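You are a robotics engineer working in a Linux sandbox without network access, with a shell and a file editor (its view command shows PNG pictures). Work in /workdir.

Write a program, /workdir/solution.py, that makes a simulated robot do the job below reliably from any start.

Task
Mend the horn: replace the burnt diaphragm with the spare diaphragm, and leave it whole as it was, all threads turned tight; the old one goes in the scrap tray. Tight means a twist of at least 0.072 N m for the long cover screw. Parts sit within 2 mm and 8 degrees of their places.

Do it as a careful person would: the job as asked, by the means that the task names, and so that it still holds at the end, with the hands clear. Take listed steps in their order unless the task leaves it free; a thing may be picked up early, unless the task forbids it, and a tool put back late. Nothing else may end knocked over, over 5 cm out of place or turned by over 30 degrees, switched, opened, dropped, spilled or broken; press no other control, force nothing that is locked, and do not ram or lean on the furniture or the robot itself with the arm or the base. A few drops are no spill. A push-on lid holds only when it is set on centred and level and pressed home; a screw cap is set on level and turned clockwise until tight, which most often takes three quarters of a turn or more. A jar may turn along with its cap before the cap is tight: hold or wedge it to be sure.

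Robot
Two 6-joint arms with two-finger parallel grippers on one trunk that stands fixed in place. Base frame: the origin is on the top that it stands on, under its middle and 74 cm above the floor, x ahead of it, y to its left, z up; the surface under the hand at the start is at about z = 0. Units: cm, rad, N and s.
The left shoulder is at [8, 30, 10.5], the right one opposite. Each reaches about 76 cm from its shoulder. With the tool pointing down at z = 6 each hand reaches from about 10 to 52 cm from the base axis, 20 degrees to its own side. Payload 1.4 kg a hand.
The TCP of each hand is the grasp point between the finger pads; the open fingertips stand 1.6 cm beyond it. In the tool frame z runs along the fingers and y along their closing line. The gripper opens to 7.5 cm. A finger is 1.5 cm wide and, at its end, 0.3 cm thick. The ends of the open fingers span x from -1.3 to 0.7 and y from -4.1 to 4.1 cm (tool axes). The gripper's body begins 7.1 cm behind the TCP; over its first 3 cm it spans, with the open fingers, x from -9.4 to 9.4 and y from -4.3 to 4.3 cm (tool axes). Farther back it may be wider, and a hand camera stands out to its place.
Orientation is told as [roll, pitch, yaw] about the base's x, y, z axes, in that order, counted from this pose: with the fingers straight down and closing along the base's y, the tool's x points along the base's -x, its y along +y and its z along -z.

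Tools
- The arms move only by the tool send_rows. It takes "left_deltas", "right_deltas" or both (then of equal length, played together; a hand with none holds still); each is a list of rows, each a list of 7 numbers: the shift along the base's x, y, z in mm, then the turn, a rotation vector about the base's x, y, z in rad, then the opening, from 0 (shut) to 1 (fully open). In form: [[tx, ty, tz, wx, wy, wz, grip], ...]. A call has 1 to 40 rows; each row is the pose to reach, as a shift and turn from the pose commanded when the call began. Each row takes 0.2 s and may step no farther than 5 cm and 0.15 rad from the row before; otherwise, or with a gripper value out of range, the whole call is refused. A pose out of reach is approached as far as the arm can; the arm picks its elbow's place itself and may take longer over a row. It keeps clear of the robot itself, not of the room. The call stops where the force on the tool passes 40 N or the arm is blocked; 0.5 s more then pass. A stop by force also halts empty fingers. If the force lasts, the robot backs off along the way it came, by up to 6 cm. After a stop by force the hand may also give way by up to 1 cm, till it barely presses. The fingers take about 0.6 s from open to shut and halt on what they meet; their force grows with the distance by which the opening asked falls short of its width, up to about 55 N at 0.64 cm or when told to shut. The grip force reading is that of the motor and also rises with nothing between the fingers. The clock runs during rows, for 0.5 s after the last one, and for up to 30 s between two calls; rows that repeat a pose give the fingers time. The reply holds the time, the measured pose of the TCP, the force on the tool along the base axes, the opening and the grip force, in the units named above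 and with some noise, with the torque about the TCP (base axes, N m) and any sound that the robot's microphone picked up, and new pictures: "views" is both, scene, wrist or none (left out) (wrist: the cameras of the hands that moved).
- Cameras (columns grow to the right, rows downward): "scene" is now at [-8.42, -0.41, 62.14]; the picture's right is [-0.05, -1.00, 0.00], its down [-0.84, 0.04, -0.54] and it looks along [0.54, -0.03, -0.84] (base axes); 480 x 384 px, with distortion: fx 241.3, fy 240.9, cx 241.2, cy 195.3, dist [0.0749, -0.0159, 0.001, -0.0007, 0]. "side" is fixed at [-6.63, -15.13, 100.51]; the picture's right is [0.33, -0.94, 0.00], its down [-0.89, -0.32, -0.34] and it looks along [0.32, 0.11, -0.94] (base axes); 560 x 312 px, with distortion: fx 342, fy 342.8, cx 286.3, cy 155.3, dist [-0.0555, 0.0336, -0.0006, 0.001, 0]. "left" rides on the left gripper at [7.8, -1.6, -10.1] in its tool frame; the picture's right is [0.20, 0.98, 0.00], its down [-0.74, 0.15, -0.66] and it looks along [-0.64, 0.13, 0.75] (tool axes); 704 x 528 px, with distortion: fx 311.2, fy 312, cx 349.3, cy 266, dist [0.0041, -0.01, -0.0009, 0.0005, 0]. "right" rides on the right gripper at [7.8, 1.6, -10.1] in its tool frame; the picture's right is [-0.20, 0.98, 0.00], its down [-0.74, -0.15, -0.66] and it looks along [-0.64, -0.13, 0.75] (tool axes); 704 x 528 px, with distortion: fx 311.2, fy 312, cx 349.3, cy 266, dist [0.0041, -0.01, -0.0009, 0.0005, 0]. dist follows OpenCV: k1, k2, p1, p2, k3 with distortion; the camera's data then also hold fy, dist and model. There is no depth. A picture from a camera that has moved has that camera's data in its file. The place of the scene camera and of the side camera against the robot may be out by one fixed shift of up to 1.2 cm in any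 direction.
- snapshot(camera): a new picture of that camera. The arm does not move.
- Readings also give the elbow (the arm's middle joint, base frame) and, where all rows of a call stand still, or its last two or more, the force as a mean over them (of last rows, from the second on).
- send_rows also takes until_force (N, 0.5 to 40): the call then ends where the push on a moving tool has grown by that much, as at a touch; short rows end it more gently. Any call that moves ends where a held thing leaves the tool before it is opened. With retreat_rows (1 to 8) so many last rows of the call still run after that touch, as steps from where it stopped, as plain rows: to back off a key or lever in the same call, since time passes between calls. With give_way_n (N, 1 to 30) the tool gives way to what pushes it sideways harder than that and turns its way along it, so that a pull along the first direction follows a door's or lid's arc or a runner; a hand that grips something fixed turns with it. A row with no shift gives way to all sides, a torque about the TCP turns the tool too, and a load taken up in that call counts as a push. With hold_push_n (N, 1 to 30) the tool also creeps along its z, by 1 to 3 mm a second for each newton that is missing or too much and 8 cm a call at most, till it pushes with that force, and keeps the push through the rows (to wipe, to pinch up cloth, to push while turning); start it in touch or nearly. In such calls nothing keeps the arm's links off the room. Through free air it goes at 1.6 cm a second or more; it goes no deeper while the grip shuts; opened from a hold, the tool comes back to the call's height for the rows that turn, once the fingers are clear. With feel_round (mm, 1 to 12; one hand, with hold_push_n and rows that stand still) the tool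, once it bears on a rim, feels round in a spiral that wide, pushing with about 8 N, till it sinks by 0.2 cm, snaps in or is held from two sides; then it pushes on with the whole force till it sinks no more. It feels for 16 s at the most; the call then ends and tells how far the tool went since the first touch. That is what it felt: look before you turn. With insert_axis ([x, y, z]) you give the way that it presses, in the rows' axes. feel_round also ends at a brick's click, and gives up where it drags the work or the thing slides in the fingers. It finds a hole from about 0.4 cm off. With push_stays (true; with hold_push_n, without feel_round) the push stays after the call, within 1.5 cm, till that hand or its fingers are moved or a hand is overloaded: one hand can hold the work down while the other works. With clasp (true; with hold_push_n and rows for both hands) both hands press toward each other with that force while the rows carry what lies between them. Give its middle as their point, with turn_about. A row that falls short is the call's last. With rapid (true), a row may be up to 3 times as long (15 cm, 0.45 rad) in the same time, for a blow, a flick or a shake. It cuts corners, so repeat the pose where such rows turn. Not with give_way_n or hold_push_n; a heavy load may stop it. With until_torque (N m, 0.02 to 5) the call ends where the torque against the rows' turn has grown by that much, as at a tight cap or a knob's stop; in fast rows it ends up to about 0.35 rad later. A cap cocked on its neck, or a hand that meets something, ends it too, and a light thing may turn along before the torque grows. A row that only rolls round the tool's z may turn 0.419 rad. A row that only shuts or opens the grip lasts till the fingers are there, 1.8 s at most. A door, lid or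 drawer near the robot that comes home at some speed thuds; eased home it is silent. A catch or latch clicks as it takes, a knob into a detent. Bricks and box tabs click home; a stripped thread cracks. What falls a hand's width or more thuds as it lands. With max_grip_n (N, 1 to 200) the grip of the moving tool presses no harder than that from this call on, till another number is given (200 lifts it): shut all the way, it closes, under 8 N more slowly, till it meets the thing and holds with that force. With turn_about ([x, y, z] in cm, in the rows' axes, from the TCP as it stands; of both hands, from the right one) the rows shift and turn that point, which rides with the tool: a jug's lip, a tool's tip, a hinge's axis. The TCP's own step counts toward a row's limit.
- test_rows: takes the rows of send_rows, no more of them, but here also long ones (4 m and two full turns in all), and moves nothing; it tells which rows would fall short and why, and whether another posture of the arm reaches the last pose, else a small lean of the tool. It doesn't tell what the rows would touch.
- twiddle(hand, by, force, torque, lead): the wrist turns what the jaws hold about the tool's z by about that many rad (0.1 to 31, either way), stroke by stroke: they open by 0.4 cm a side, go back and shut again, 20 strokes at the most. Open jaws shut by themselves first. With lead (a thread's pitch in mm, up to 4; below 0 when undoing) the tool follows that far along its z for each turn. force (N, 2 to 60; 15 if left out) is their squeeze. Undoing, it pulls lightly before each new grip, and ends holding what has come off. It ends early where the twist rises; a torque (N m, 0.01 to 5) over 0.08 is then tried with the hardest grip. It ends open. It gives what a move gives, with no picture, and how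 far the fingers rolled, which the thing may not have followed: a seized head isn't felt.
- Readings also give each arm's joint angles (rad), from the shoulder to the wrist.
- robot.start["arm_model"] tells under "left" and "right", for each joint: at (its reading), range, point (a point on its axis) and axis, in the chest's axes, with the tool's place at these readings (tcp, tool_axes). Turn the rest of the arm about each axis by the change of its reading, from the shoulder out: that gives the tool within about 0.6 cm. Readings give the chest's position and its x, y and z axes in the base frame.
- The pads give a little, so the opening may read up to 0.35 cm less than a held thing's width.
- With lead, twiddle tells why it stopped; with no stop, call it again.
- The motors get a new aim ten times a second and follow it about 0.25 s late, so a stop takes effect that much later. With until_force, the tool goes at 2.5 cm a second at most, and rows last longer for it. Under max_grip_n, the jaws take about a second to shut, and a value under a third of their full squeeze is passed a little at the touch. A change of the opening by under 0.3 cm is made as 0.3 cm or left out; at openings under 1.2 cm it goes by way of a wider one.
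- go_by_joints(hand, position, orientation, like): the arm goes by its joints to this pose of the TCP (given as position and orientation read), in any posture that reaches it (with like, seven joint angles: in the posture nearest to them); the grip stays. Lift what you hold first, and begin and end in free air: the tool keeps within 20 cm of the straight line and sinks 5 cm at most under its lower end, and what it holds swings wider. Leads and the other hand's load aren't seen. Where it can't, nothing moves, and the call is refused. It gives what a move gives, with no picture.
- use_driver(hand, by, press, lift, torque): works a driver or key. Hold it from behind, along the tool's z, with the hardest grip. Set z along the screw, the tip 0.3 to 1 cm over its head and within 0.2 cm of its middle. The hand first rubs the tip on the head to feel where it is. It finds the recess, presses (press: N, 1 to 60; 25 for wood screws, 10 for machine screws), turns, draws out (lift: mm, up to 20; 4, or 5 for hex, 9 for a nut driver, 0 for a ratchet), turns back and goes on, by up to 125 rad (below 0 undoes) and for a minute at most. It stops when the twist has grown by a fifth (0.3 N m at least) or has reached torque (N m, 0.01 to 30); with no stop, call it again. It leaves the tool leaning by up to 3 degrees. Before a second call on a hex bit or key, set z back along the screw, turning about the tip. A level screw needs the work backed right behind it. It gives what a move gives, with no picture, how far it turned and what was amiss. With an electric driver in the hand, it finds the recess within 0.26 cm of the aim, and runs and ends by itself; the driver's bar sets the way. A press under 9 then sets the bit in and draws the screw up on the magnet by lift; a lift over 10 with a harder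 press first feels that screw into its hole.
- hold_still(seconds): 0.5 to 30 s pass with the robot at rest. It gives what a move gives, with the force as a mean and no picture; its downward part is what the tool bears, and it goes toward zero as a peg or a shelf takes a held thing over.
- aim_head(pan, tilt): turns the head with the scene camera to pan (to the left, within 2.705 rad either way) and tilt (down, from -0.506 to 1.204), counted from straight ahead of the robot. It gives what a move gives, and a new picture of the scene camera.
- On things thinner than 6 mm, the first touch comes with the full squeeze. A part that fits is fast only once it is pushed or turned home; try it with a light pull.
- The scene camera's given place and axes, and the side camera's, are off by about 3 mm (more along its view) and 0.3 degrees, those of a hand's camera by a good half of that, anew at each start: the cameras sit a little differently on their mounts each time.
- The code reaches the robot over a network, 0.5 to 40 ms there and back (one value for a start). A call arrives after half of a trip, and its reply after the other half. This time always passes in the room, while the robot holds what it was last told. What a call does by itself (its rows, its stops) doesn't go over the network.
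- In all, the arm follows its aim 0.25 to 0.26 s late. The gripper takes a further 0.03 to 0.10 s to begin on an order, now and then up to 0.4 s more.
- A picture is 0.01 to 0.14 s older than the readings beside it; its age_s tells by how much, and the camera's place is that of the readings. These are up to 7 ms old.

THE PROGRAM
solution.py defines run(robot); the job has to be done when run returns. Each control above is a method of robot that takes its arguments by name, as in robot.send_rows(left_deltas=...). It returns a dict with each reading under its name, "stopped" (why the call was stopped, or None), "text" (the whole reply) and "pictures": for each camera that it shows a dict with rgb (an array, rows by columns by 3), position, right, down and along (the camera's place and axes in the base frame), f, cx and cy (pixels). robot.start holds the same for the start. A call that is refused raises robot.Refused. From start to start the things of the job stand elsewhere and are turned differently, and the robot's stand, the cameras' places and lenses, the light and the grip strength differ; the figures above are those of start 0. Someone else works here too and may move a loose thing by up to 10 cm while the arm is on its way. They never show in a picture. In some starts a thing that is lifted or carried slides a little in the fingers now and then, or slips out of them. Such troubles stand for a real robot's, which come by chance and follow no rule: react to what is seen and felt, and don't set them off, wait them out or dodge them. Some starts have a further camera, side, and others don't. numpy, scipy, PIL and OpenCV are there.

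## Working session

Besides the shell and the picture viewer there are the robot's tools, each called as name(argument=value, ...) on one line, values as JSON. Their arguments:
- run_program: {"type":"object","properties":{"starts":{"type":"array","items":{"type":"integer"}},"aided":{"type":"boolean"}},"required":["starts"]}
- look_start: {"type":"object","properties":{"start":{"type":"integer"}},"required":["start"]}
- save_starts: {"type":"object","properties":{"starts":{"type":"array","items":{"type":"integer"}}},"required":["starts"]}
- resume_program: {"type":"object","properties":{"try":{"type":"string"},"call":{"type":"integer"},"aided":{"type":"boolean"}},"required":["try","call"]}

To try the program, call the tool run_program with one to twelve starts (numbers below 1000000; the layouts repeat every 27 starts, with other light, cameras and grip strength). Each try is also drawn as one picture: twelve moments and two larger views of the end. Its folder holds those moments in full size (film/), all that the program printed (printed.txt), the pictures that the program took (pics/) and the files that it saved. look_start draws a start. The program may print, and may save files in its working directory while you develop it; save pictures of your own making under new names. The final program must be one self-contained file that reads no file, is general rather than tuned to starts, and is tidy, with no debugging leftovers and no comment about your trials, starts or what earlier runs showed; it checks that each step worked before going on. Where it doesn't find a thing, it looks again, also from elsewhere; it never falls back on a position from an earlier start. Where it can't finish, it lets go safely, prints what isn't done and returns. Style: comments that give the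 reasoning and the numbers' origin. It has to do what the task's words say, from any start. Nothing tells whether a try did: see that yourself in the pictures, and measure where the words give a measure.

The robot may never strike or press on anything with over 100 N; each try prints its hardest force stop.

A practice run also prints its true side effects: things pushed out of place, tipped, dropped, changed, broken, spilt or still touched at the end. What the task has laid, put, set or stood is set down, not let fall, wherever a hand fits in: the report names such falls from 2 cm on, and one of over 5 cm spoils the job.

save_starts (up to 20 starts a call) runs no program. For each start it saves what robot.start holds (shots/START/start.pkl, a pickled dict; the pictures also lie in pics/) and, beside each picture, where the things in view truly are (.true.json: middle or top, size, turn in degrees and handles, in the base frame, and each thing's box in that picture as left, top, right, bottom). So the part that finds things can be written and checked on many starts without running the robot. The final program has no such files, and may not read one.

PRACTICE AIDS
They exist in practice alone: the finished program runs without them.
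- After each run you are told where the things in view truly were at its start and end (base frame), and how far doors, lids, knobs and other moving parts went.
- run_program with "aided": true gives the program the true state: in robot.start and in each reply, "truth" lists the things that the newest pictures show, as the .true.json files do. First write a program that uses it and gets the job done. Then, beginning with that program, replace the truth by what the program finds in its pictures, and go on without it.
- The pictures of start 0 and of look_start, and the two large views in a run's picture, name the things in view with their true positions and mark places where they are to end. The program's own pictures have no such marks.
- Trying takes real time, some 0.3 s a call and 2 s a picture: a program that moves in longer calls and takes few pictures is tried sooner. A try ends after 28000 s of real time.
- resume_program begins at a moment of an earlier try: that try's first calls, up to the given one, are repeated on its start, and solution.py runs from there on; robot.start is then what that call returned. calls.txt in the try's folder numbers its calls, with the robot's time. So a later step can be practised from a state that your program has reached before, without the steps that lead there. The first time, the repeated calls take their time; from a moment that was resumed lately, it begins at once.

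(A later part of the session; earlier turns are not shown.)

run_program(starts=[310,311,312,313,314,315,316,317,318,319,320,333], aided=true)

```text
start 310: the program ran to its end; ended at 939 s after 582 calls; force stops 0; side effects: none; picture: runs/092_start310/film.png
truly, at the start (base frame, cm): spare diaphragm middle [44.2, 11.7, 0.8], turned -68.0 degrees; blue driver cover middle [33.2, 5.0, 9.8], turned -90.0 degrees; scrap top [33.8, 33.0, 0.4], turned -90.0 degrees; scrap tray middle [33.8, 33.0, 1.5], turned -90.0 degrees; way bar (green end pushed in: it drives in; red: o middle [37.5, -20.2, 10.8], slid to -0.5 (shut -0.5, open 0.5); electric cross screwdriver middle [37.3, -20.7, 15.9], turned -31.0 degrees; cross screwdriver middle [44.4, -25.0, 10.1], turned -31.0 degrees; electric cross screwdriver shaft middle [37.2, -20.7, 5.5], turned to 0.1 degrees (shut 0.0, open 360.0); spirit bottle middle [18.3, -23.0, 4.1], turned -91.0 degrees; tool block middle [40.8, -22.9, 3.5], turned -31.0 degrees; screw block middle [21.8, 21.0, 1.3], turned -90.0 degrees; speaker horn middle [32.8, 5.0, 4.2], turned -90.0 degrees; pink packing pad middle [23.3, -13.0, 0.4], turned -90.0 degrees; leaflet middle [60.5, 7.9, 13.3], turned -91.0 degrees
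truly, at the end (base frame, cm): spare diaphragm middle [32.8, 5.0, 8.6], turned -89.0 degrees; blue driver cover middle [33.2, 5.0, 9.8], turned -89.0 degrees; long cover screw middle [36.9, 5.0, 9.0], turned -122.0 degrees; long cover screw middle [30.7, 8.5, 9.0], turned 162.0 degrees; long cover screw middle [30.7, 1.4, 9.0], turned -119.0 degrees; burnt diaphragm middle [33.5, 33.3, 1.2], turned -31.0 degrees; scrap top [33.8, 33.0, 0.4], turned -90.0 degrees; electric cross screwdriver middle [37.3, -20.8, 15.9], turned -31.0 degrees; way bar (green end pushed in: it drives in; red: o middle [37.0, -21.2, 10.9], slid to 0.5 (shut -0.5, open 0.5); spirit bottle middle [18.3, -23.0, 4.1], turned -91.0 degrees; cross screwdriver middle [44.4, -25.0, 10.1], turned -31.0 degrees; electric cross screwdriver shaft middle [37.2, -20.7, 5.5], turned to 8106.2 degrees (shut 0.0, open 360.0); screw block middle [21.8, 21.0, 1.3], turned -90.0 degrees; scrap tray middle [33.8, 33.0, 1.5], turned -90.0 degrees; tool block middle [40.8, -22.9, 3.5], turned -31.0 degrees; pink packing pad middle [23.3, -13.0, 0.4], turned -90.0 degrees
truly, parts that move: way bar (green end pushed in: it drives in; red: o slides from -5 (shut) to 5 (open) mm: -5 at the start, -5 to 5 on the way, 5 at the end; electric cross screwdriver shaft turns from 0 (shut) to 360 (open) degrees: 0.1 at the start, 0.1 to 13989.1 on the way, 8106.2 at the end
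[plan] 11 [(5, ('spare diaphragm', (3.5, 0, 5))), (7, ('scrap tray', (0, 9.8, 6)))]
[end] 0.2
[drop] ring [47.75 12.54  5.36]
[fell] {'centre': [46.9, 12.4, 1.4], 'yaw': -60.0, 'tilt': 20}
the ring slipped out of the left hand; looking for it
[drop] spare diaphragm [33.63 43.44  6.17]
[fell] {'centre': [33.2, 42.9, 0.8], 'yaw': -3.0, 'tilt': 0}
the spare diaphragm slipped out of the left hand; looking for it
=== DONE call 582 t 939.1 real 1354
X 0 M 1 pick False 0 seat False 0 sink 6 run_driver 6 hunt 0

start 311: the program ran to its end; ended at 821 s after 335 calls; force stops 0; side effects: none; picture: runs/092_start311/film.png
truly, at the start (base frame, cm): spare diaphragm middle [34.8, -19.6, 0.8], turned 153.0 degrees; blue driver cover middle [33.2, -5.0, 9.8], turned -90.0 degrees; scrap top [33.8, 23.0, 0.4], turned -90.0 degrees; scrap tray middle [33.8, 23.0, 1.5], turned -90.0 degrees; way bar (green end pushed in: it drives in; red: o middle [38.9, -36.6, 10.8], slid to -0.5 (shut -0.5, open 0.5); electric cross screwdriver middle [38.7, -37.1, 15.9], turned -24.0 degrees; electric cross screwdriver shaft middle [38.6, -37.1, 5.5], turned to 0.1 degrees (shut 0.0, open 360.0); tool block middle [42.4, -38.9, 3.5], turned -24.0 degrees; pink packing pad middle [23.3, -23.0, 0.4], turned -90.0 degrees; cross screwdriver middle [46.2, -40.6, 10.1], turned -24.0 degrees; speaker horn middle [32.8, -5.0, 4.2], turned -90.0 degrees; spirit bottle middle [18.3, -33.0, 4.1], turned -91.0 degrees; screw block middle [21.8, 11.0, 1.3], turned -90.0 degrees; leaflet middle [58.5, -2.3, 13.3], turned -92.0 degrees
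truly, at the end (base frame, cm): spare diaphragm middle [17.8, -10.9, 0.8], turned -111.0 degrees; clamping ring middle [46.2, 18.1, 0.5], turned -40.0 degrees; blue driver cover middle [34.8, 10.8, 2.0], turned -71.0 degrees; long cover screw middle [38.3, 11.9, 1.7], turned 64.0 degrees; long cover screw middle [31.4, 13.3, 1.7], turned -137.0 degrees; long cover screw middle [33.6, 6.6, 1.7], turned -170.0 degrees; burnt diaphragm middle [32.8, -5.0, 8.6], turned -90.0 degrees; scrap top [33.8, 23.0, 0.4], turned -90.0 degrees; speaker horn middle [32.8, -5.0, 4.2], turned -90.0 degrees; electric cross screwdriver middle [38.8, -37.3, 15.9], turned -23.0 degrees; screw block middle [21.8, 11.0, 1.3], turned -90.0 degrees; way bar (green end pushed in: it drives in; red: o middle [38.9, -36.8, 10.9], slid to -0.5 (shut -0.5, open 0.5); spirit bottle middle [18.3, -33.0, 4.1], turned -91.0 degrees; pink packing pad middle [23.3, -23.0, 0.4], turned -90.0 degrees; electric cross screwdriver shaft middle [38.6, -37.2, 5.5], turned to 13746.1 degrees (shut 0.0, open 360.0); cross screwdriver middle [46.2, -40.6, 10.1], turned -24.0 degrees
truly, parts that move: way bar (green end pushed in: it drives in; red: o slides from -5 (shut) to 5 (open) mm: -5 at the start, -5 to -5 on the way, -5 at the end; electric cross screwdriver shaft turns from 0 (shut) to 360 (open) degrees: 0.1 at the start, 0.1 to 13746.1 on the way, 13746.1 at the end
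[plan] 8 [(5, 0.1), (6, 0.1), (8, 0.85)]
[end] 1.0
[drop] ring [35.86 -0.71 11.55]
[fell] {}
the ring slipped out of the left hand; looking for it
FAILED take out the ring GiveUp('the ring can not be seen well')
['main_', '<lambda>', 'handle', 'persist', 'inspect']
X 5 M 0 pick False 0 seat False 0 sink 3 run_driver 3 hunt 10

start 312: the program ran to its end; ended at 1920 s after 518 calls; force stops 0; side effects: none; picture: runs/092_start312/film.png
truly, at the start (base frame, cm): spare diaphragm middle [37.9, -20.8, 0.8], turned -3.0 degrees; blue driver cover middle [33.2, -5.0, 9.8], turned -90.0 degrees; scrap top [33.8, 23.0, 0.4], turned -90.0 degrees; cross screwdriver middle [39.9, -33.6, 10.1], turned 7.0 degrees; scrap tray middle [33.8, 23.0, 1.5], turned -90.0 degrees; way bar (green end pushed in: it drives in; red: o middle [31.6, -34.3, 10.9], slid to -0.5 (shut -0.5, open 0.5); tool block middle [35.8, -34.2, 3.5], turned 7.0 degrees; electric cross screwdriver middle [31.8, -34.9, 15.9], turned 11.0 degrees; electric cross screwdriver shaft middle [31.6, -34.7, 5.5], turned to 0.1 degrees (shut 0.0, open 360.0); pink packing pad middle [23.3, -23.0, 0.4], turned -90.0 degrees; speaker horn middle [32.8, -5.0, 4.2], turned -90.0 degrees; leaflet middle [58.5, -14.3, 13.3], turned -87.0 degrees; spirit bottle middle [18.3, -33.0, 4.1], turned -91.0 degrees; screw block middle [21.8, 11.0, 1.3], turned -90.0 degrees
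truly, at the end (base frame, cm): spare diaphragm middle [19.1, -2.0, 0.8], turned -105.0 degrees; clamping ring middle [17.8, -10.2, 0.5], turned -116.0 degrees; blue driver cover middle [34.4, 11.3, 2.0], turned -72.0 degrees; long cover screw middle [31.0, 13.8, 1.7], turned -24.0 degrees; long cover screw middle [33.2, 7.1, 1.7], turned 58.0 degrees; burnt diaphragm middle [35.0, 14.9, 4.0], turned -98.0 degrees; scrap top [33.8, 23.2, 0.4], turned -90.0 degrees; electric cross screwdriver middle [31.8, -34.9, 15.9], turned 11.0 degrees; way bar (green end pushed in: it drives in; red: o middle [31.6, -34.3, 10.9], slid to -0.5 (shut -0.5, open 0.5); screw block middle [21.8, 11.0, 1.3], turned -90.0 degrees; spirit bottle middle [18.3, -33.0, 4.1], turned -91.0 degrees; electric cross screwdriver shaft middle [31.6, -34.7, 5.5], turned to 14492.1 degrees (shut 0.0, open 360.0); cross screwdriver middle [39.9, -33.6, 10.1], turned 7.0 degrees; scrap tray middle [33.8, 23.2, 1.5], turned -90.0 degrees; tool block middle [35.8, -34.2, 3.5], turned 7.0 degrees; speaker horn middle [32.8, -5.0, 4.2], turned -90.0 degrees
truly, parts that move: way bar (green end pushed in: it drives in; red: o slides from -5 (shut) to 5 (open) mm: -5 at the start, -5 to -5 on the way, -5 at the end; electric cross screwdriver shaft turns from 0 (shut) to 360 (open) degrees: 0.1 at the start, 0.1 to 14492.1 on the way, 14492.1 at the end
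[plan] 5 [(5, 0.5), (6, 0.5), (7, 0.6)]
[end] 0.3
[turn] driver [ 0.  0. -0.  1.  1.  3.] ERR [-3.3 -5.  -0. ] mm tilt [-0.4  0.6]
[drop] ring [32.71 -5.37 14.88]
[fell] {'centre': [33.0, -5.0, 9.5], 'yaw': -90.0, 'tilt': 0}
the ring slipped out of the left hand; looking for it
[drop] burnt diaphragm [38.82 14.54  9.15]
[fell] {'centre': [35.0, 14.5, 4.1], 'yaw': -104.0, 'tilt': 165}
the burnt diaphragm slipped out of the left hand; looking for it
FAILED lay the burnt diaphragm in the scrap tray GiveUp('the burnt diaphragm can not be seen well')
['main_', '<lambda>', 'handle', 'persist', 'inspect']
X 6 M 0 pick False 3 seat False 0 sink 3 run_driver 3 hunt 14

start 313: the program ran to its end; ended at 691 s after 300 calls; force stops 0; side effects: none; picture: runs/092_start313/film.png
truly, at the start (base frame, cm): spare diaphragm middle [35.8, -28.8, 0.8], turned 104.0 degrees; blue driver cover middle [38.2, -10.0, 9.8], turned -90.0 degrees; scrap top [38.8, 18.0, 0.4], turned -90.0 degrees; scrap tray middle [38.8, 18.0, 1.5], turned -90.0 degrees; pink packing pad middle [28.3, -28.0, 0.4], turned -90.0 degrees; cross screwdriver middle [44.9, -45.7, 10.1], turned 10.0 degrees; way bar (green end pushed in: it drives in; red: o middle [36.6, -46.5, 10.8], slid to -0.5 (shut -0.5, open 0.5); electric cross screwdriver middle [36.7, -47.0, 15.9], turned 10.0 degrees; tool block middle [40.8, -46.4, 3.5], turned 10.0 degrees; electric cross screwdriver shaft middle [36.7, -47.1, 5.5], turned to 0.1 degrees (shut 0.0, open 360.0); spirit bottle middle [23.3, -38.0, 4.1], turned -91.0 degrees; speaker horn middle [37.8, -10.0, 4.2], turned -90.0 degrees; screw block middle [26.8, 6.0, 1.3], turned -90.0 degrees; leaflet middle [65.6, -8.9, 13.3], turned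 -97.0 degrees
truly, at the end (base frame, cm): spare diaphragm middle [23.2, -13.7, 0.8], turned -106.0 degrees; clamping ring middle [44.7, 35.8, 2.0], turned -34.0 degrees; blue driver cover middle [42.2, 32.2, 2.0], turned -33.0 degrees; long cover screw middle [44.3, 35.3, 1.7], turned 151.0 degrees; long cover screw middle [38.0, 32.1, 1.7], turned -121.0 degrees; long cover screw middle [43.9, 28.2, 1.7], turned 28.0 degrees; burnt diaphragm middle [37.8, -10.0, 8.6], turned -90.0 degrees; scrap top [38.8, 18.0, 0.4], turned -90.0 degrees; scrap tray middle [38.8, 18.0, 1.5], turned -90.0 degrees; screw block middle [26.8, 6.0, 1.3], turned -90.0 degrees; electric cross screwdriver middle [36.6, -47.4, 15.9], turned 11.0 degrees; spirit bottle middle [23.3, -38.0, 4.1], turned -91.0 degrees; way bar (green end pushed in: it drives in; red: o middle [36.5, -46.8, 10.9], slid to -0.5 (shut -0.5, open 0.5); speaker horn middle [37.8, -10.0, 4.2], turned -90.0 degrees; cross screwdriver middle [44.9, -45.7, 10.1], turned 10.0 degrees; electric cross screwdriver shaft middle [36.6, -47.2, 5.5], turned to 14368.4 degrees (shut 0.0, open 360.0)
truly, parts that move: way bar (green end pushed in: it drives in; red: o slides from -5 (shut) to 5 (open) mm: -5 at the start, -5 to -5 on the way, -5 at the end; electric cross screwdriver shaft turns from 0 (shut) to 360 (open) degrees: 0.1 at the start, 0.1 to 14368.4 on the way, 14368.4 at the end
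[plan] 7 [(5, ('cover', (5, 0, 7))), (6, 0.85)]
[end] -1.9
[drop] ring [42.49 37.61  6.84]
[fell] {'centre': [44.7, 35.8, 2.0], 'yaw': -34.0, 'tilt': 36}
the ring slipped out of the left hand; looking for it
FAILED take out the ring GiveUp('there is no room to move the ring')
['main_', '<lambda>', 'handle', 'persist', 'park_part', 'waiting_place']
X 10 M 1 pick False 0 seat False 0 sink 3 run_driver 3 hunt 6

start 314: the program ran to its end; ended at 1396 s after 752 calls; force stops 0; side effects: none; picture: runs/092_start314/film.png
truly, at the start (base frame, cm): spare diaphragm middle [37.7, -33.1, 0.8], turned 106.0 degrees; blue driver cover middle [33.2, -15.0, 9.8], turned -90.0 degrees; scrap top [33.8, 13.0, 0.4], turned -90.0 degrees; cross screwdriver middle [42.2, -44.4, 10.1], turned 18.0 degrees; speaker horn middle [32.8, -15.0, 4.2], turned -90.0 degrees; tool block middle [38.3, -45.7, 3.5], turned 18.0 degrees; electric cross screwdriver shaft middle [34.3, -46.9, 5.5], turned to 0.1 degrees (shut 0.0, open 360.0); pink packing pad middle [23.3, -33.0, 0.4], turned -90.0 degrees; scrap tray middle [33.8, 13.0, 1.5], turned -90.0 degrees; leaflet middle [62.2, -20.2, 13.3], turned -89.0 degrees; spirit bottle middle [18.3, -43.0, 4.1], turned -91.0 degrees; screw block middle [21.8, 1.0, 1.3], turned -90.0 degrees
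truly, at the end (base frame, cm): spare diaphragm middle [32.7, -15.0, 8.6], turned -91.0 degrees; blue driver cover middle [33.1, -15.0, 9.8], turned -91.0 degrees; long cover screw middle [36.8, -15.1, 9.0], turned -178.0 degrees; long cover screw middle [30.7, -11.5, 9.0], turned -45.0 degrees; burnt diaphragm middle [33.8, 12.9, 1.2], turned -44.0 degrees; scrap top [33.8, 13.0, 0.4], turned -90.0 degrees; electric cross screwdriver middle [34.1, -47.3, 15.9], turned 18.0 degrees; way bar (green end pushed in: it drives in; red: o middle [34.3, -47.6, 10.8], slid to 0.5 (shut -0.5, open 0.5); pink packing pad middle [23.3, -33.0, 0.4], turned -90.0 degrees; spirit bottle middle [18.3, -43.0, 4.1], turned -91.0 degrees; cross screwdriver middle [42.2, -44.4, 10.1], turned 18.0 degrees; speaker horn middle [32.7, -15.0, 4.2], turned -91.0 degrees; electric cross screwdriver shaft middle [34.2, -47.0, 5.5], turned to 7472.3 degrees (shut 0.0, open 360.0); tool block middle [38.3, -45.7, 3.5], turned 18.0 degrees; scrap tray middle [33.8, 13.0, 1.5], turned -90.0 degrees; screw block middle [21.8, 1.0, 1.3], turned -90.0 degrees
truly, parts that move: electric cross screwdriver shaft turns from 0 (shut) to 360 (open) degrees: 0.1 at the start, 0.1 to 13360.2 on the way, 7472.3 at the end; way bar (green end pushed in: it drives in; red: o slides from -5 (shut) to 5 (open) mm: -5 at the start, -5 to 5 on the way, 5 at the end
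[plan] 10 [(7, 0.85), (8, 0.75), (9, 0.15)]
[end] -0.2
the burnt diaphragm slipped out of the left hand; looking for it
[drop] spare diaphragm [ 31.18 -14.44  16.43]
[fell] {'centre': [29.6, -15.2, 8.9], 'yaw': -93.0, 'tilt': 8}
the spare diaphragm slipped out of the left hand; looking for it
[drop] ring [39.42 -3.7  16.7 ]
[fell] {'centre': [44.3, -0.8, 0.5], 'yaw': -40.0, 'tilt': 180}
the ring slipped out of the left hand; looking for it
the ring slipped out of the left hand; looking for it
[drop] cover [35.44 -0.69  3.55]
[fell] {'centre': [34.9, -0.9, 2.0], 'yaw': -78.0, 'tilt': 0}
the cover slipped out of the left hand; looking for it
=== DONE call 752 t 1396.4 real 2236
X 1 M 0 pick False 0 seat False 0 sink 6 run_driver 6 hunt 3

start 315: the program ran to its end; ended at 782 s after 468 calls; force stops 0; side effects: none; picture: runs/092_start315/film.png
truly, at the start (base frame, cm): spare diaphragm middle [16.3, -18.8, 1.6], turned -102.0 degrees; blue driver cover middle [33.2, -5.0, 9.8], turned -90.0 degrees; scrap top [33.8, 23.0, 0.4], turned -90.0 degrees; scrap tray middle [33.8, 23.0, 1.5], turned -90.0 degrees; way bar (green end pushed in: it drives in; red: o middle [39.7, -37.6, 10.8], slid to -0.5 (shut -0.5, open 0.5); electric cross screwdriver middle [39.5, -38.0, 15.9], turned -22.0 degrees; electric cross screwdriver shaft middle [39.4, -38.1, 5.5], turned to 0.1 degrees (shut 0.0, open 360.0); speaker horn middle [32.8, -5.0, 4.2], turned -90.0 degrees; tool block middle [43.3, -39.7, 3.5], turned -22.0 degrees; cross screwdriver middle [47.2, -41.2, 10.1], turned -22.0 degrees; spirit bottle middle [18.3, -33.0, 4.1], turned -91.0 degrees; pink packing pad middle [14.8, -15.7, 0.4], turned -113.0 degrees; screw block middle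 [21.8, 11.0, 1.3], turned -90.0 degrees; leaflet middle [57.8, 2.1, 13.3], turned -82.0 degrees
truly, at the end (base frame, cm): spare diaphragm middle [32.8, -5.0, 8.6], turned -89.0 degrees; clamping ring middle [40.8, 17.5, 2.3], turned -89.0 degrees; blue driver cover middle [35.3, 10.4, 2.0], turned -72.0 degrees; long cover screw middle [38.8, 11.6, 1.7], turned -100.0 degrees; long cover screw middle [31.9, 13.0, 1.7], turned 149.0 degrees; long cover screw middle [34.1, 6.2, 1.7], turned -28.0 degrees; burnt diaphragm middle [34.2, 23.1, 1.2], turned -60.0 degrees; scrap top [33.8, 23.0, 0.4], turned -90.0 degrees; scrap tray middle [33.8, 23.0, 1.5], turned -90.0 degrees; electric cross screwdriver middle [39.5, -38.3, 15.9], turned -21.0 degrees; screw block middle [21.8, 11.0, 1.3], turned -90.0 degrees; leaflet middle [57.8, 2.1, 13.3], turned -82.0 degrees; way bar (green end pushed in: it drives in; red: o middle [39.7, -37.8, 10.9], slid to -0.5 (shut -0.5, open 0.5); spirit bottle middle [18.3, -33.0, 4.1], turned -91.0 degrees; speaker horn middle [32.8, -5.0, 4.2], turned -90.0 degrees; electric cross screwdriver shaft middle [39.4, -38.1, 5.5], turned to 13677.4 degrees (shut 0.0, open 360.0)
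truly, parts that move: way bar (green end pushed in: it drives in; red: o slides from -5 (shut) to 5 (open) mm: -5 at the start, -5 to -5 on the way, -5 at the end; electric cross screwdriver shaft turns from 0 (shut) to 360 (open) degrees: 0.1 at the start, 0.1 to 13677.4 on the way, 13677.4 at the end
[plan] 2 [(5, 0.25), (6, 0.25), (8, 0.5)]
[end] -0.9
[drop] ring [38.46  7.29 11.23]
[fell] {'centre': [38.4, 7.1, 2.0], 'yaw': -75.0, 'tilt': 36}
the ring slipped out of the left hand; looking for it
[drop] burnt diaphragm [36.81  5.79 10.08]
[fell] {'centre': [39.0, 4.6, 1.1], 'yaw': -90.0, 'tilt': 6}
the burnt diaphragm slipped out of the left hand; looking for it
[drop] ring [39.99 19.27  9.66]
[fell] {'centre': [40.8, 17.5, 2.3], 'yaw': -89.0, 'tilt': 46}
the ring slipped out of the left hand; looking for it
FAILED put in the ring GiveUp('there is no room to move the ring')
['main_', '<lambda>', 'handle', 'persist', 'install', 'make_ready', 'park_part', 'waiting_place']
X 0 M 1 pick False 0 seat False 0 sink 3 run_driver 3 hunt 0

start 316: the program ran to its end; ended at 635 s after 350 calls; force stops 0; side effects: none; picture: runs/092_start316/film.png
truly, at the start (base frame, cm): spare diaphragm middle [17.8, -15.3, 0.8], turned 49.0 degrees; blue driver cover middle [38.2, -10.0, 9.8], turned -90.0 degrees; scrap top [38.8, 18.0, 0.4], turned -90.0 degrees; scrap tray middle [38.8, 18.0, 1.5], turned -90.0 degrees; pink packing pad middle [28.3, -28.0, 0.4], turned -90.0 degrees; way bar (green end pushed in: it drives in; red: o middle [39.3, -46.9, 10.8], slid to -0.5 (shut -0.5, open 0.5); cross screwdriver middle [47.5, -45.6, 10.1], turned 13.0 degrees; electric cross screwdriver middle [39.5, -47.3, 15.9], turned 13.0 degrees; electric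 cross screwdriver shaft middle [39.4, -47.4, 5.5], turned to 0.1 degrees (shut 0.0, open 360.0); tool block middle [43.5, -46.5, 3.5], turned 13.0 degrees; spirit bottle middle [23.3, -38.0, 4.1], turned -91.0 degrees; speaker horn middle [37.8, -10.0, 4.2], turned -90.0 degrees; screw block middle [26.8, 6.0, 1.3], turned -90.0 degrees; leaflet middle [60.5, -3.6, 13.3], turned -83.0 degrees
truly, at the end (base frame, cm): spare diaphragm middle [22.0, -13.3, 0.8], turned -109.0 degrees; clamping ring middle [37.8, -10.0, 9.5], turned -90.0 degrees; blue driver cover middle [45.3, 13.5, 3.9], turned 3.0 degrees; burnt diaphragm middle [37.8, -10.0, 8.6], turned -90.0 degrees; scrap top [38.4, 18.9, 0.4], turned -89.0 degrees; electric cross screwdriver middle [39.7, -47.6, 15.9], turned 14.0 degrees; spirit bottle middle [23.3, -38.0, 4.1], turned -91.0 degrees; way bar (green end pushed in: it drives in; red: o middle [39.4, -47.1, 10.9], slid to -0.5 (shut -0.5, open 0.5); pink packing pad middle [28.3, -28.0, 0.4], turned -90.0 degrees; electric cross screwdriver shaft middle [39.4, -47.5, 5.5], turned to 13788.1 degrees (shut 0.0, open 360.0); cross screwdriver middle [47.5, -45.6, 10.1], turned 13.0 degrees; tool block middle [43.5, -46.5, 3.5], turned 13.0 degrees; scrap tray middle [38.4, 18.9, 1.5], turned -89.0 degrees; speaker horn middle [37.8, -10.0, 4.2], turned -90.0 degrees; screw block middle [26.8, 6.0, 1.3], turned -90.0 degrees
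truly, parts that move: way bar (green end pushed in: it drives in; red: o slides from -5 (shut) to 5 (open) mm: -5 at the start, -5 to -5 on the way, -5 at the end; electric cross screwdriver shaft turns from 0 (shut) to 360 (open) degrees: 0.1 at the start, 0.1 to 13788.1 on the way, 13788.1 at the end
[plan] 9 [(4, 0.1), (5, 0.35), (6, 0.35)]
[end] -0.4
[drop] cover [40.65 -3.89 12.62]
[fell] {'centre': [45.3, 13.5, 3.9], 'yaw': 3.0, 'tilt': 25}
the cover slipped out of the left hand; looking for it
FAILED take off the cover GiveUp('the cover is nowhere to be seen')
['main_', 'open_horn', 'handle', 'persist', 'inspect', 'hunt']
X 7 M 0 pick False 0 seat False 0 sink 3 run_driver 3 hunt 4

start 317: the program ran to its end; ended at 1412 s after 691 calls; force stops 0; side effects: none; picture: runs/092_start317/film.png
truly, at the start (base frame, cm): spare diaphragm middle [28.4, -26.1, 1.6], turned -121.0 degrees; blue driver cover middle [28.2, -10.0, 9.8], turned -90.0 degrees; scrap top [28.8, 18.0, 0.4], turned -90.0 degrees; way bar (green end pushed in: it drives in; red: o middle [32.8, -41.6, 10.8], slid to -0.5 (shut -0.5, open 0.5); electric cross screwdriver middle [32.6, -42.0, 15.9], turned -29.0 degrees; pink packing pad middle [29.7, -28.4, 0.4], turned -117.0 degrees; electric cross screwdriver shaft middle [32.5, -42.0, 5.5], turned to 0.1 degrees (shut 0.0, open 360.0); cross screwdriver middle [39.8, -46.2, 10.1], turned -29.0 degrees; tool block middle [36.2, -44.1, 3.5], turned -29.0 degrees; scrap tray middle [28.8, 18.0, 1.5], turned -90.0 degrees; speaker horn middle [27.8, -10.0, 4.2], turned -90.0 degrees; leaflet middle [52.2, -7.2, 13.3], turned -81.0 degrees; screw block middle [16.8, 6.0, 1.3], turned -90.0 degrees
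truly, at the end (base frame, cm): spare diaphragm middle [27.6, -10.1, 8.6], turned -91.0 degrees; blue driver cover middle [28.0, -10.2, 9.8], turned -91.0 degrees; long cover screw middle [31.7, -10.2, 9.0], turned -11.0 degrees; long cover screw middle [25.6, -6.5, 9.0], turned 101.0 degrees; long cover screw middle [25.4, -13.6, 9.0], turned 129.0 degrees; burnt diaphragm middle [25.6, 23.2, 1.2], turned -171.0 degrees; scrap top [28.3, 20.1, 0.4], turned -88.0 degrees; electric cross screwdriver middle [32.6, -42.3, 15.9], turned -29.0 degrees; way bar (green end pushed in: it drives in; red: o middle [32.3, -42.6, 10.8], slid to 0.5 (shut -0.5, open 0.5); electric cross screwdriver shaft middle [32.5, -42.1, 5.5], turned to 8773.0 degrees (shut 0.0, open 360.0); pink packing pad middle [29.7, -28.4, 0.4], turned -117.0 degrees; spirit bottle middle [13.3, -38.0, 4.1], turned -91.0 degrees; scrap tray middle [28.3, 20.1, 1.5], turned -88.0 degrees; tool block middle [36.2, -44.1, 3.5], turned -29.0 degrees; speaker horn middle [27.6, -10.1, 4.2], turned -91.0 degrees; screw block middle [16.8, 6.0, 1.3], turned -90.0 degrees
truly, parts that move: way bar (green end pushed in: it drives in; red: o slides from -5 (shut) to 5 (open) mm: -5 at the start, -5 to 5 on the way, 5 at the end; electric cross screwdriver shaft turns from 0 (shut) to 360 (open) degrees: 0.1 at the start, 0.1 to 14660.3 on the way, 8773 at the end
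[plan] 4 [(5, ('spare diaphragm', (1, 1, 5))), (6, 0.7)]
[end] -0.0
[drop] ring [13.32 -6.82  5.07]
[fell] {'centre': [14.2, -6.5, 1.4], 'yaw': -96.0, 'tilt': 20}
the ring slipped out of the left hand; looking for it
[drop] burnt diaphragm [34.71 16.27  9.46]
[fell] {}
the burnt diaphragm slipped out of the left hand; looking for it
=== DONE call 691 t 1412.4 real 2210
X 4 M 2 pick False 1 seat False 0 sink 7 run_driver 6 hunt 5

start 318: the program ran to its end; ended at 1174 s after 693 calls; force stops 0; side effects: none; picture: runs/092_start318/film.png
truly, at the start (base frame, cm): spare diaphragm middle [19.5, -12.7, 0.8], turned -147.0 degrees; blue driver cover middle [38.2, -10.0, 9.8], turned -90.0 degrees; long cover screw middle [41.9, -10.0, 9.0], turned -90.0 degrees; long cover screw middle [35.8, -13.6, 9.0], turned -90.0 degrees; scrap top [38.8, 18.0, 0.4], turned -90.0 degrees; way bar (green end pushed in: it drives in; red: o middle [41.7, -33.0, 10.8], slid to -0.5 (shut -0.5, open 0.5); electric cross screwdriver middle [41.6, -33.4, 15.9], turned -20.0 degrees; electric cross screwdriver shaft middle [41.5, -33.5, 5.5], turned to 0.1 degrees (shut 0.0, open 360.0); speaker horn middle [37.8, -10.0, 4.2], turned -90.0 degrees; scrap tray middle [38.8, 18.0, 1.5], turned -90.0 degrees; pink packing pad middle [28.3, -28.0, 0.4], turned -90.0 degrees; tool block middle [45.4, -34.9, 3.5], turned -20.0 degrees; cross screwdriver middle [49.3, -36.3, 10.1], turned -20.0 degrees; spirit bottle middle [23.3, -38.0, 4.1], turned -91.0 degrees; screw block middle [26.8, 6.0, 1.3], turned -90.0 degrees; leaflet middle [68.2, -10.0, 13.3], turned -90.0 degrees
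truly, at the end (base frame, cm): spare diaphragm middle [37.8, -10.0, 8.6], turned -91.0 degrees; blue driver cover middle [38.2, -10.1, 9.8], turned -91.0 degrees; long cover screw middle [41.9, -10.0, 9.0], turned 165.0 degrees; long cover screw middle [35.7, -6.5, 9.0], turned 11.0 degrees; long cover screw middle [35.7, -13.6, 9.0], turned -146.0 degrees; burnt diaphragm middle [39.1, 17.9, 1.2], turned -58.0 degrees; scrap top [38.9, 18.0, 0.4], turned -90.0 degrees; electric cross screwdriver middle [41.6, -33.8, 15.9], turned -19.0 degrees; way bar (green end pushed in: it drives in; red: o middle [41.4, -34.1, 10.8], slid to 0.5 (shut -0.5, open 0.5); spirit bottle middle [23.3, -38.0, 4.1], turned -91.0 degrees; pink packing pad middle [28.3, -28.0, 0.4], turned -90.0 degrees; electric cross screwdriver shaft middle [41.4, -33.5, 5.5], turned to 8246.0 degrees (shut 0.0, open 360.0); cross screwdriver middle [49.3, -36.3, 10.1], turned -20.0 degrees; scrap tray middle [38.9, 18.0, 1.5], turned -90.0 degrees; tool block middle [45.4, -34.9, 3.5], turned -20.0 degrees; speaker horn middle [37.8, -10.0, 4.2], turned -90.0 degrees
truly, parts that move: way bar (green end pushed in: it drives in; red: o slides from -5 (shut) to 5 (open) mm: -5 at the start, -5 to 5 on the way, 5 at the end; electric cross screwdriver shaft turns from 0 (shut) to 360 (open) degrees: 0.1 at the start, 0.1 to 14139.4 on the way, 8246 at the end
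[plan] 1 [(5, ('spare diaphragm', (0, 0, 3.5))), (7, ('ring', (2, 0, 5)))]
[end] 0.2
[drop] ring [ 19.4  -12.62   3.29]
[fell] {'centre': [19.5, -12.3, 1.8], 'yaw': -102.0, 'tilt': 3}
the ring slipped out of the left hand; looking for it
[drop] spare diaphragm [27.07 -7.8   4.69]
[fell] {'centre': [26.9, -7.9, 1.7], 'yaw': -89.0, 'tilt': 0}
the spare diaphragm slipped out of the left hand; looking for it
=== DONE call 693 t 1174.1 real 1840
X 6 M 1 pick False 6 seat False 0 sink 10 run_driver 6 hunt 0

start 319: the program ran to its end; ended at 1147 s after 698 calls; force stops 0; side effects: none; picture: runs/092_start319/film.png
truly, at the start (base frame, cm): spare diaphragm middle [41.1, -32.0, 0.8], turned 137.0 degrees; blue driver cover middle [38.2, -10.0, 9.8], turned -90.0 degrees; scrap top [38.8, 18.0, 0.4], turned -90.0 degrees; way bar (green end pushed in: it drives in; red: o middle [36.9, -42.8, 10.8], slid to -0.5 (shut -0.5, open 0.5); electric cross screwdriver middle [36.8, -43.2, 15.9], turned -21.0 degrees; electric cross screwdriver shaft middle [36.7, -43.3, 5.5], turned to 0.1 degrees (shut 0.0, open 360.0); scrap tray middle [38.8, 18.0, 1.5], turned -90.0 degrees; pink packing pad middle [28.3, -28.0, 0.4], turned -90.0 degrees; cross screwdriver middle [44.5, -46.3, 10.1], turned -21.0 degrees; tool block middle [40.6, -44.8, 3.5], turned -21.0 degrees; spirit bottle middle [23.3, -38.0, 4.1], turned -91.0 degrees; speaker horn middle [37.8, -10.0, 4.2], turned -90.0 degrees; screw block middle [26.8, 6.0, 1.3], turned -90.0 degrees; leaflet middle [61.5, -4.3, 13.3], turned -95.0 degrees
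truly, at the end (base frame, cm): spare diaphragm middle [37.7, -10.0, 8.6], turned -90.0 degrees; blue driver cover middle [38.2, -10.1, 9.8], turned -90.0 degrees; long cover screw middle [41.8, -10.1, 9.0], turned 145.0 degrees; long cover screw middle [35.7, -6.5, 9.0], turned -173.0 degrees; long cover screw middle [35.6, -13.6, 9.0], turned -112.0 degrees; burnt diaphragm middle [38.7, 17.8, 1.2], turned -65.0 degrees; scrap top [38.8, 17.8, 0.4], turned -90.0 degrees; electric cross screwdriver middle [36.4, -43.5, 15.9], turned -22.0 degrees; way bar (green end pushed in: it drives in; red: o middle [36.3, -43.9, 10.8], slid to 0.5 (shut -0.5, open 0.5); spirit bottle middle [23.3, -38.0, 4.1], turned -91.0 degrees; pink packing pad middle [28.3, -28.0, 0.4], turned -90.0 degrees; electric cross screwdriver shaft middle [36.6, -43.4, 5.5], turned to 7122.1 degrees (shut 0.0, open 360.0); cross screwdriver middle [44.5, -46.3, 10.1], turned -21.0 degrees; scrap tray middle [38.8, 17.8, 1.5], turned -90.0 degrees; tool block middle [40.6, -44.9, 3.5], turned -21.0 degrees; speaker horn middle [37.7, -10.0, 4.2], turned -91.0 degrees
truly, parts that move: way bar (green end pushed in: it drives in; red: o slides from -5 (shut) to 5 (open) mm: -5 at the start, -5 to 5 on the way, 5 at the end; electric cross screwdriver shaft turns from 0 (shut) to 360 (open) degrees: 0.1 at the start, 0.1 to 13489.7 on the way, 7122.1 at the end
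[plan] 0 [(5, ('scrap tray', (0, 9.6, 6))), (6, ('spare diaphragm', (0, 0, 3.5)))]
[end] -1.0
[drop] ring [40.34 28.06  5.96]
[fell] {'centre': [40.7, 27.9, 0.5], 'yaw': -55.0, 'tilt': 0}
the ring slipped out of the left hand; looking for it
[drop] burnt diaphragm [ 21.9  -12.63   2.84]
[fell] {'centre': [22.2, -12.4, 2.2], 'yaw': -108.0, 'tilt': 5}
the burnt diaphragm slipped out of the left hand; looking for it
=== DONE call 698 t 1146.6 real 1753
X 1 M 0 pick False 1 seat False 1 sink 7 run_driver 6 hunt 0

start 320: the program ran to its end; ended at 1056 s after 623 calls; force stops 0; side effects: none; picture: runs/092_start320/film.png
truly, at the start (base frame, cm): spare diaphragm middle [13.4, -6.5, 1.4], turned 23.0 degrees; blue driver cover middle [33.2, -5.0, 9.8], turned -90.0 degrees; scrap top [33.8, 23.0, 0.4], turned -90.0 degrees; way bar (green end pushed in: it drives in; red: o middle [33.9, -39.3, 10.8], slid to -0.5 (shut -0.5, open 0.5); electric cross screwdriver middle [33.8, -39.7, 15.9], turned -20.0 degrees; cross screwdriver middle [41.5, -42.7, 10.1], turned -20.0 degrees; electric cross screwdriver shaft middle [33.7, -39.8, 5.5], turned to 0.1 degrees (shut 0.0, open 360.0); scrap tray middle [33.8, 23.0, 1.5], turned -90.0 degrees; tool block middle [37.6, -41.2, 3.5], turned -20.0 degrees; spirit bottle middle [18.3, -33.0, 4.1], turned -91.0 degrees; speaker horn middle [32.8, -5.0, 4.2], turned -90.0 degrees; leaflet middle [58.1, 8.6, 13.3], turned -91.0 degrees; screw block middle [21.8, 11.0, 1.3], turned -90.0 degrees; pink packing pad middle [17.9, -9.0, 0.4], turned -65.0 degrees
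truly, at the end (base frame, cm): spare diaphragm middle [32.8, -5.1, 8.6], turned -91.0 degrees; blue driver cover middle [33.2, -5.0, 9.8], turned -90.0 degrees; long cover screw middle [36.9, -5.0, 9.0], turned -49.0 degrees; long cover screw middle [30.7, -1.5, 9.0], turned 163.0 degrees; burnt diaphragm middle [34.0, 22.9, 1.2], turned -58.0 degrees; scrap top [33.8, 23.0, 0.4], turned -90.0 degrees; electric cross screwdriver middle [33.8, -40.1, 15.9], turned -19.0 degrees; way bar (green end pushed in: it drives in; red: o middle [33.6, -40.5, 10.8], slid to 0.5 (shut -0.5, open 0.5); spirit bottle middle [18.3, -33.0, 4.1], turned -91.0 degrees; electric cross screwdriver shaft middle [33.6, -39.8, 5.5], turned to 7938.2 degrees (shut 0.0, open 360.0); cross screwdriver middle [41.5, -42.7, 10.1], turned -20.0 degrees; scrap tray middle [33.8, 23.0, 1.5], turned -90.0 degrees; tool block middle [37.6, -41.2, 3.5], turned -20.0 degrees; screw block middle [21.8, 11.0, 1.3], turned -90.0 degrees; pink packing pad middle [17.9, -9.0, 0.4], turned -65.0 degrees; speaker horn middle [32.8, -5.0, 4.2], turned -90.0 degrees
truly, parts that move: way bar (green end pushed in: it drives in; red: o slides from -5 (shut) to 5 (open) mm: -5 at the start, -5 to 5 on the way, 5 at the end; electric cross screwdriver shaft turns from 0 (shut) to 360 (open) degrees: 0.1 at the start, 0.1 to 13744 on the way, 7938.2 at the end
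[plan] 6 [(4, ('spare diaphragm', (3, 2, 6))), (6, ('spare diaphragm', (3.5, 0, 5)))]
[end] 0.3
[drop] cover [17.93  1.93  5.98]
[fell] {'centre': [17.2, 2.9, 2.7], 'yaw': -107.0, 'tilt': 11}
the cover slipped out of the left hand; looking for it
[drop] burnt diaphragm [17.75 -0.13  5.03]
[fell] {'centre': [17.0, 0.2, 1.7], 'yaw': -107.0, 'tilt': 21}
the burnt diaphragm slipped out of the left hand; looking for it
=== DONE call 623 t 1055.9 real 1784
X 1 M 0 pick False 0 seat False 0 sink 7 run_driver 6 hunt 0

start 333: the program ran to its end; ended at 650 s after 302 calls; force stops 0; side effects: none; picture: runs/092_start333/film.png
truly, at the start (base frame, cm): spare diaphragm middle [40.1, -13.5, 0.8], turned -74.0 degrees; blue driver cover middle [28.2, -10.0, 9.8], turned -90.0 degrees; scrap top [28.8, 18.0, 0.4], turned -90.0 degrees; cross screwdriver middle [32.8, -46.6, 10.1], turned -29.0 degrees; scrap tray middle [28.8, 18.0, 1.5], turned -90.0 degrees; electric cross screwdriver middle [25.7, -42.5, 15.9], turned -29.0 degrees; tool block middle [29.2, -44.6, 3.5], turned -29.0 degrees; leaflet middle [57.0, -12.4, 13.3], turned -87.0 degrees; speaker horn middle [27.8, -10.0, 4.2], turned -90.0 degrees; pink packing pad middle [18.3, -28.0, 0.4], turned -90.0 degrees; spirit bottle middle [13.3, -38.0, 4.1], turned -91.0 degrees; screw block middle [16.8, 6.0, 1.3], turned -90.0 degrees
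truly, at the end (base frame, cm): spare diaphragm middle [12.7, -7.2, 0.8], turned -108.0 degrees; clamping ring middle [26.8, 10.5, 2.4], turned 123.0 degrees; blue driver cover middle [30.5, 4.9, 2.0], turned -75.0 degrees; burnt diaphragm middle [27.8, -10.0, 8.6], turned -90.0 degrees; scrap top [28.8, 18.1, 0.4], turned -90.0 degrees; scrap tray middle [28.8, 18.1, 1.5], turned -90.0 degrees; electric cross screwdriver middle [25.6, -42.8, 15.9], turned -29.0 degrees; way bar (green end pushed in: it drives in; red: o middle [25.8, -42.3, 10.9], slid to -0.5 (shut -0.5, open 0.5); cross screwdriver middle [32.8, -46.6, 10.1], turned -29.0 degrees; screw block middle [16.8, 6.0, 1.3], turned -90.0 degrees; spirit bottle middle [13.3, -38.0, 4.1], turned -91.0 degrees; tool block middle [29.2, -44.6, 3.5], turned -29.0 degrees; pink packing pad middle [18.3, -28.0, 0.4], turned -90.0 degrees; speaker horn middle [27.8, -10.0, 4.2], turned -90.0 degrees; leaflet middle [57.0, -12.4, 13.3], turned -87.0 degrees
truly, parts that move: way bar (green end pushed in: it drives in; red: o slides from -5 (shut) to 5 (open) mm: -5 at the start, -5 to -5 on the way, -5 at the end; electric cross screwdriver shaft turns from 0 (shut) to 360 (open) degrees: 0.1 at the start, 0.1 to 12920.9 on the way, 12920.9 at the end
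[plan] 3 [(5, ('scrap tray', (-2, -9.6, 6))), (6, ('spare diaphragm', (1, 1, 5)))]
[end] -0.5
[drop] ring [28.22  9.1   6.06]
[fell] {'centre': [26.8, 10.5, 2.4], 'yaw': 123.0, 'tilt': 131}
the ring slipped out of the left hand; looking for it
FAILED take out the ring GiveUp('the ring can not be seen well')
['main_', '<lambda>', 'handle', 'persist', 'inspect']
X 3 M 0 pick False 1 seat False 0 sink 3 run_driver 3 hunt 2
```

```bash
cd /workdir && ls && wc -l src/*.py && head -50 solution.py && cat dev/build.py
```

```text
dev
pics
rings
runs
shots
solution.py
solution_072.py
solution_090.py
src
src_bak1
src_bak10
src_bak2
src_bak3
src_bak4
src_bak5
src_bak6
src_bak7
src_bak8
src_bak9
src_old
src_pin
start0
v
    88 src/a_head.py
   515 src/b_vision.py
   462 src/c_arm.py
    67 src/d_models.py
   349 src/e_bench.py
   420 src/f_parts.py
   397 src/g_job.py
    17 src/h_run.py
  2315 total
import sys; sys.path.insert(0,'/workdir/dev')
import exp_slip
S,T,R,C='spare diaphragm','scrap tray','ring','cover'
PLANS=[[(5,(T,(0,9.6,6))),(6,(S,(0,0,3.5)))],
       [(5,(S,(0,0,3.5))),(7,(R,(2,0,5)))],
       [(5,.25),(6,.25),(8,.5)],
       [(5,(T,(-2,-9.6,6))),(6,(S,(1,1,5)))],
       [(5,(S,(1,1,5))),(6,.7)],
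       [(5,.5),(6,.5),(7,.6)],
       [(4,(S,(3,2,6))),(6,(S,(3.5,0,5)))],
       [(5,(C,(5,0,7))),(6,.85)],
       [(5,.1),(6,.1),(8,.85)],
       [(4,.1),(5,.35),(6,.35)],
       [(7,.85),(8,.75),(9,.15)],
       [(5,(S,(3.5,0,5))),(7,(T,(0,9.8,6)))]]
def run(robot):
    exp_slip.run(robot,PLANS)
import glob,sys
def text(parts='abcdefgh'):
    return ''.join(open(f).read() for f in sorted(glob.glob('/workdir/src/[%s]_*.py'%parts)))
if __name__=='__main__':
    open('/workdir/solution.py','w').write(text())
```

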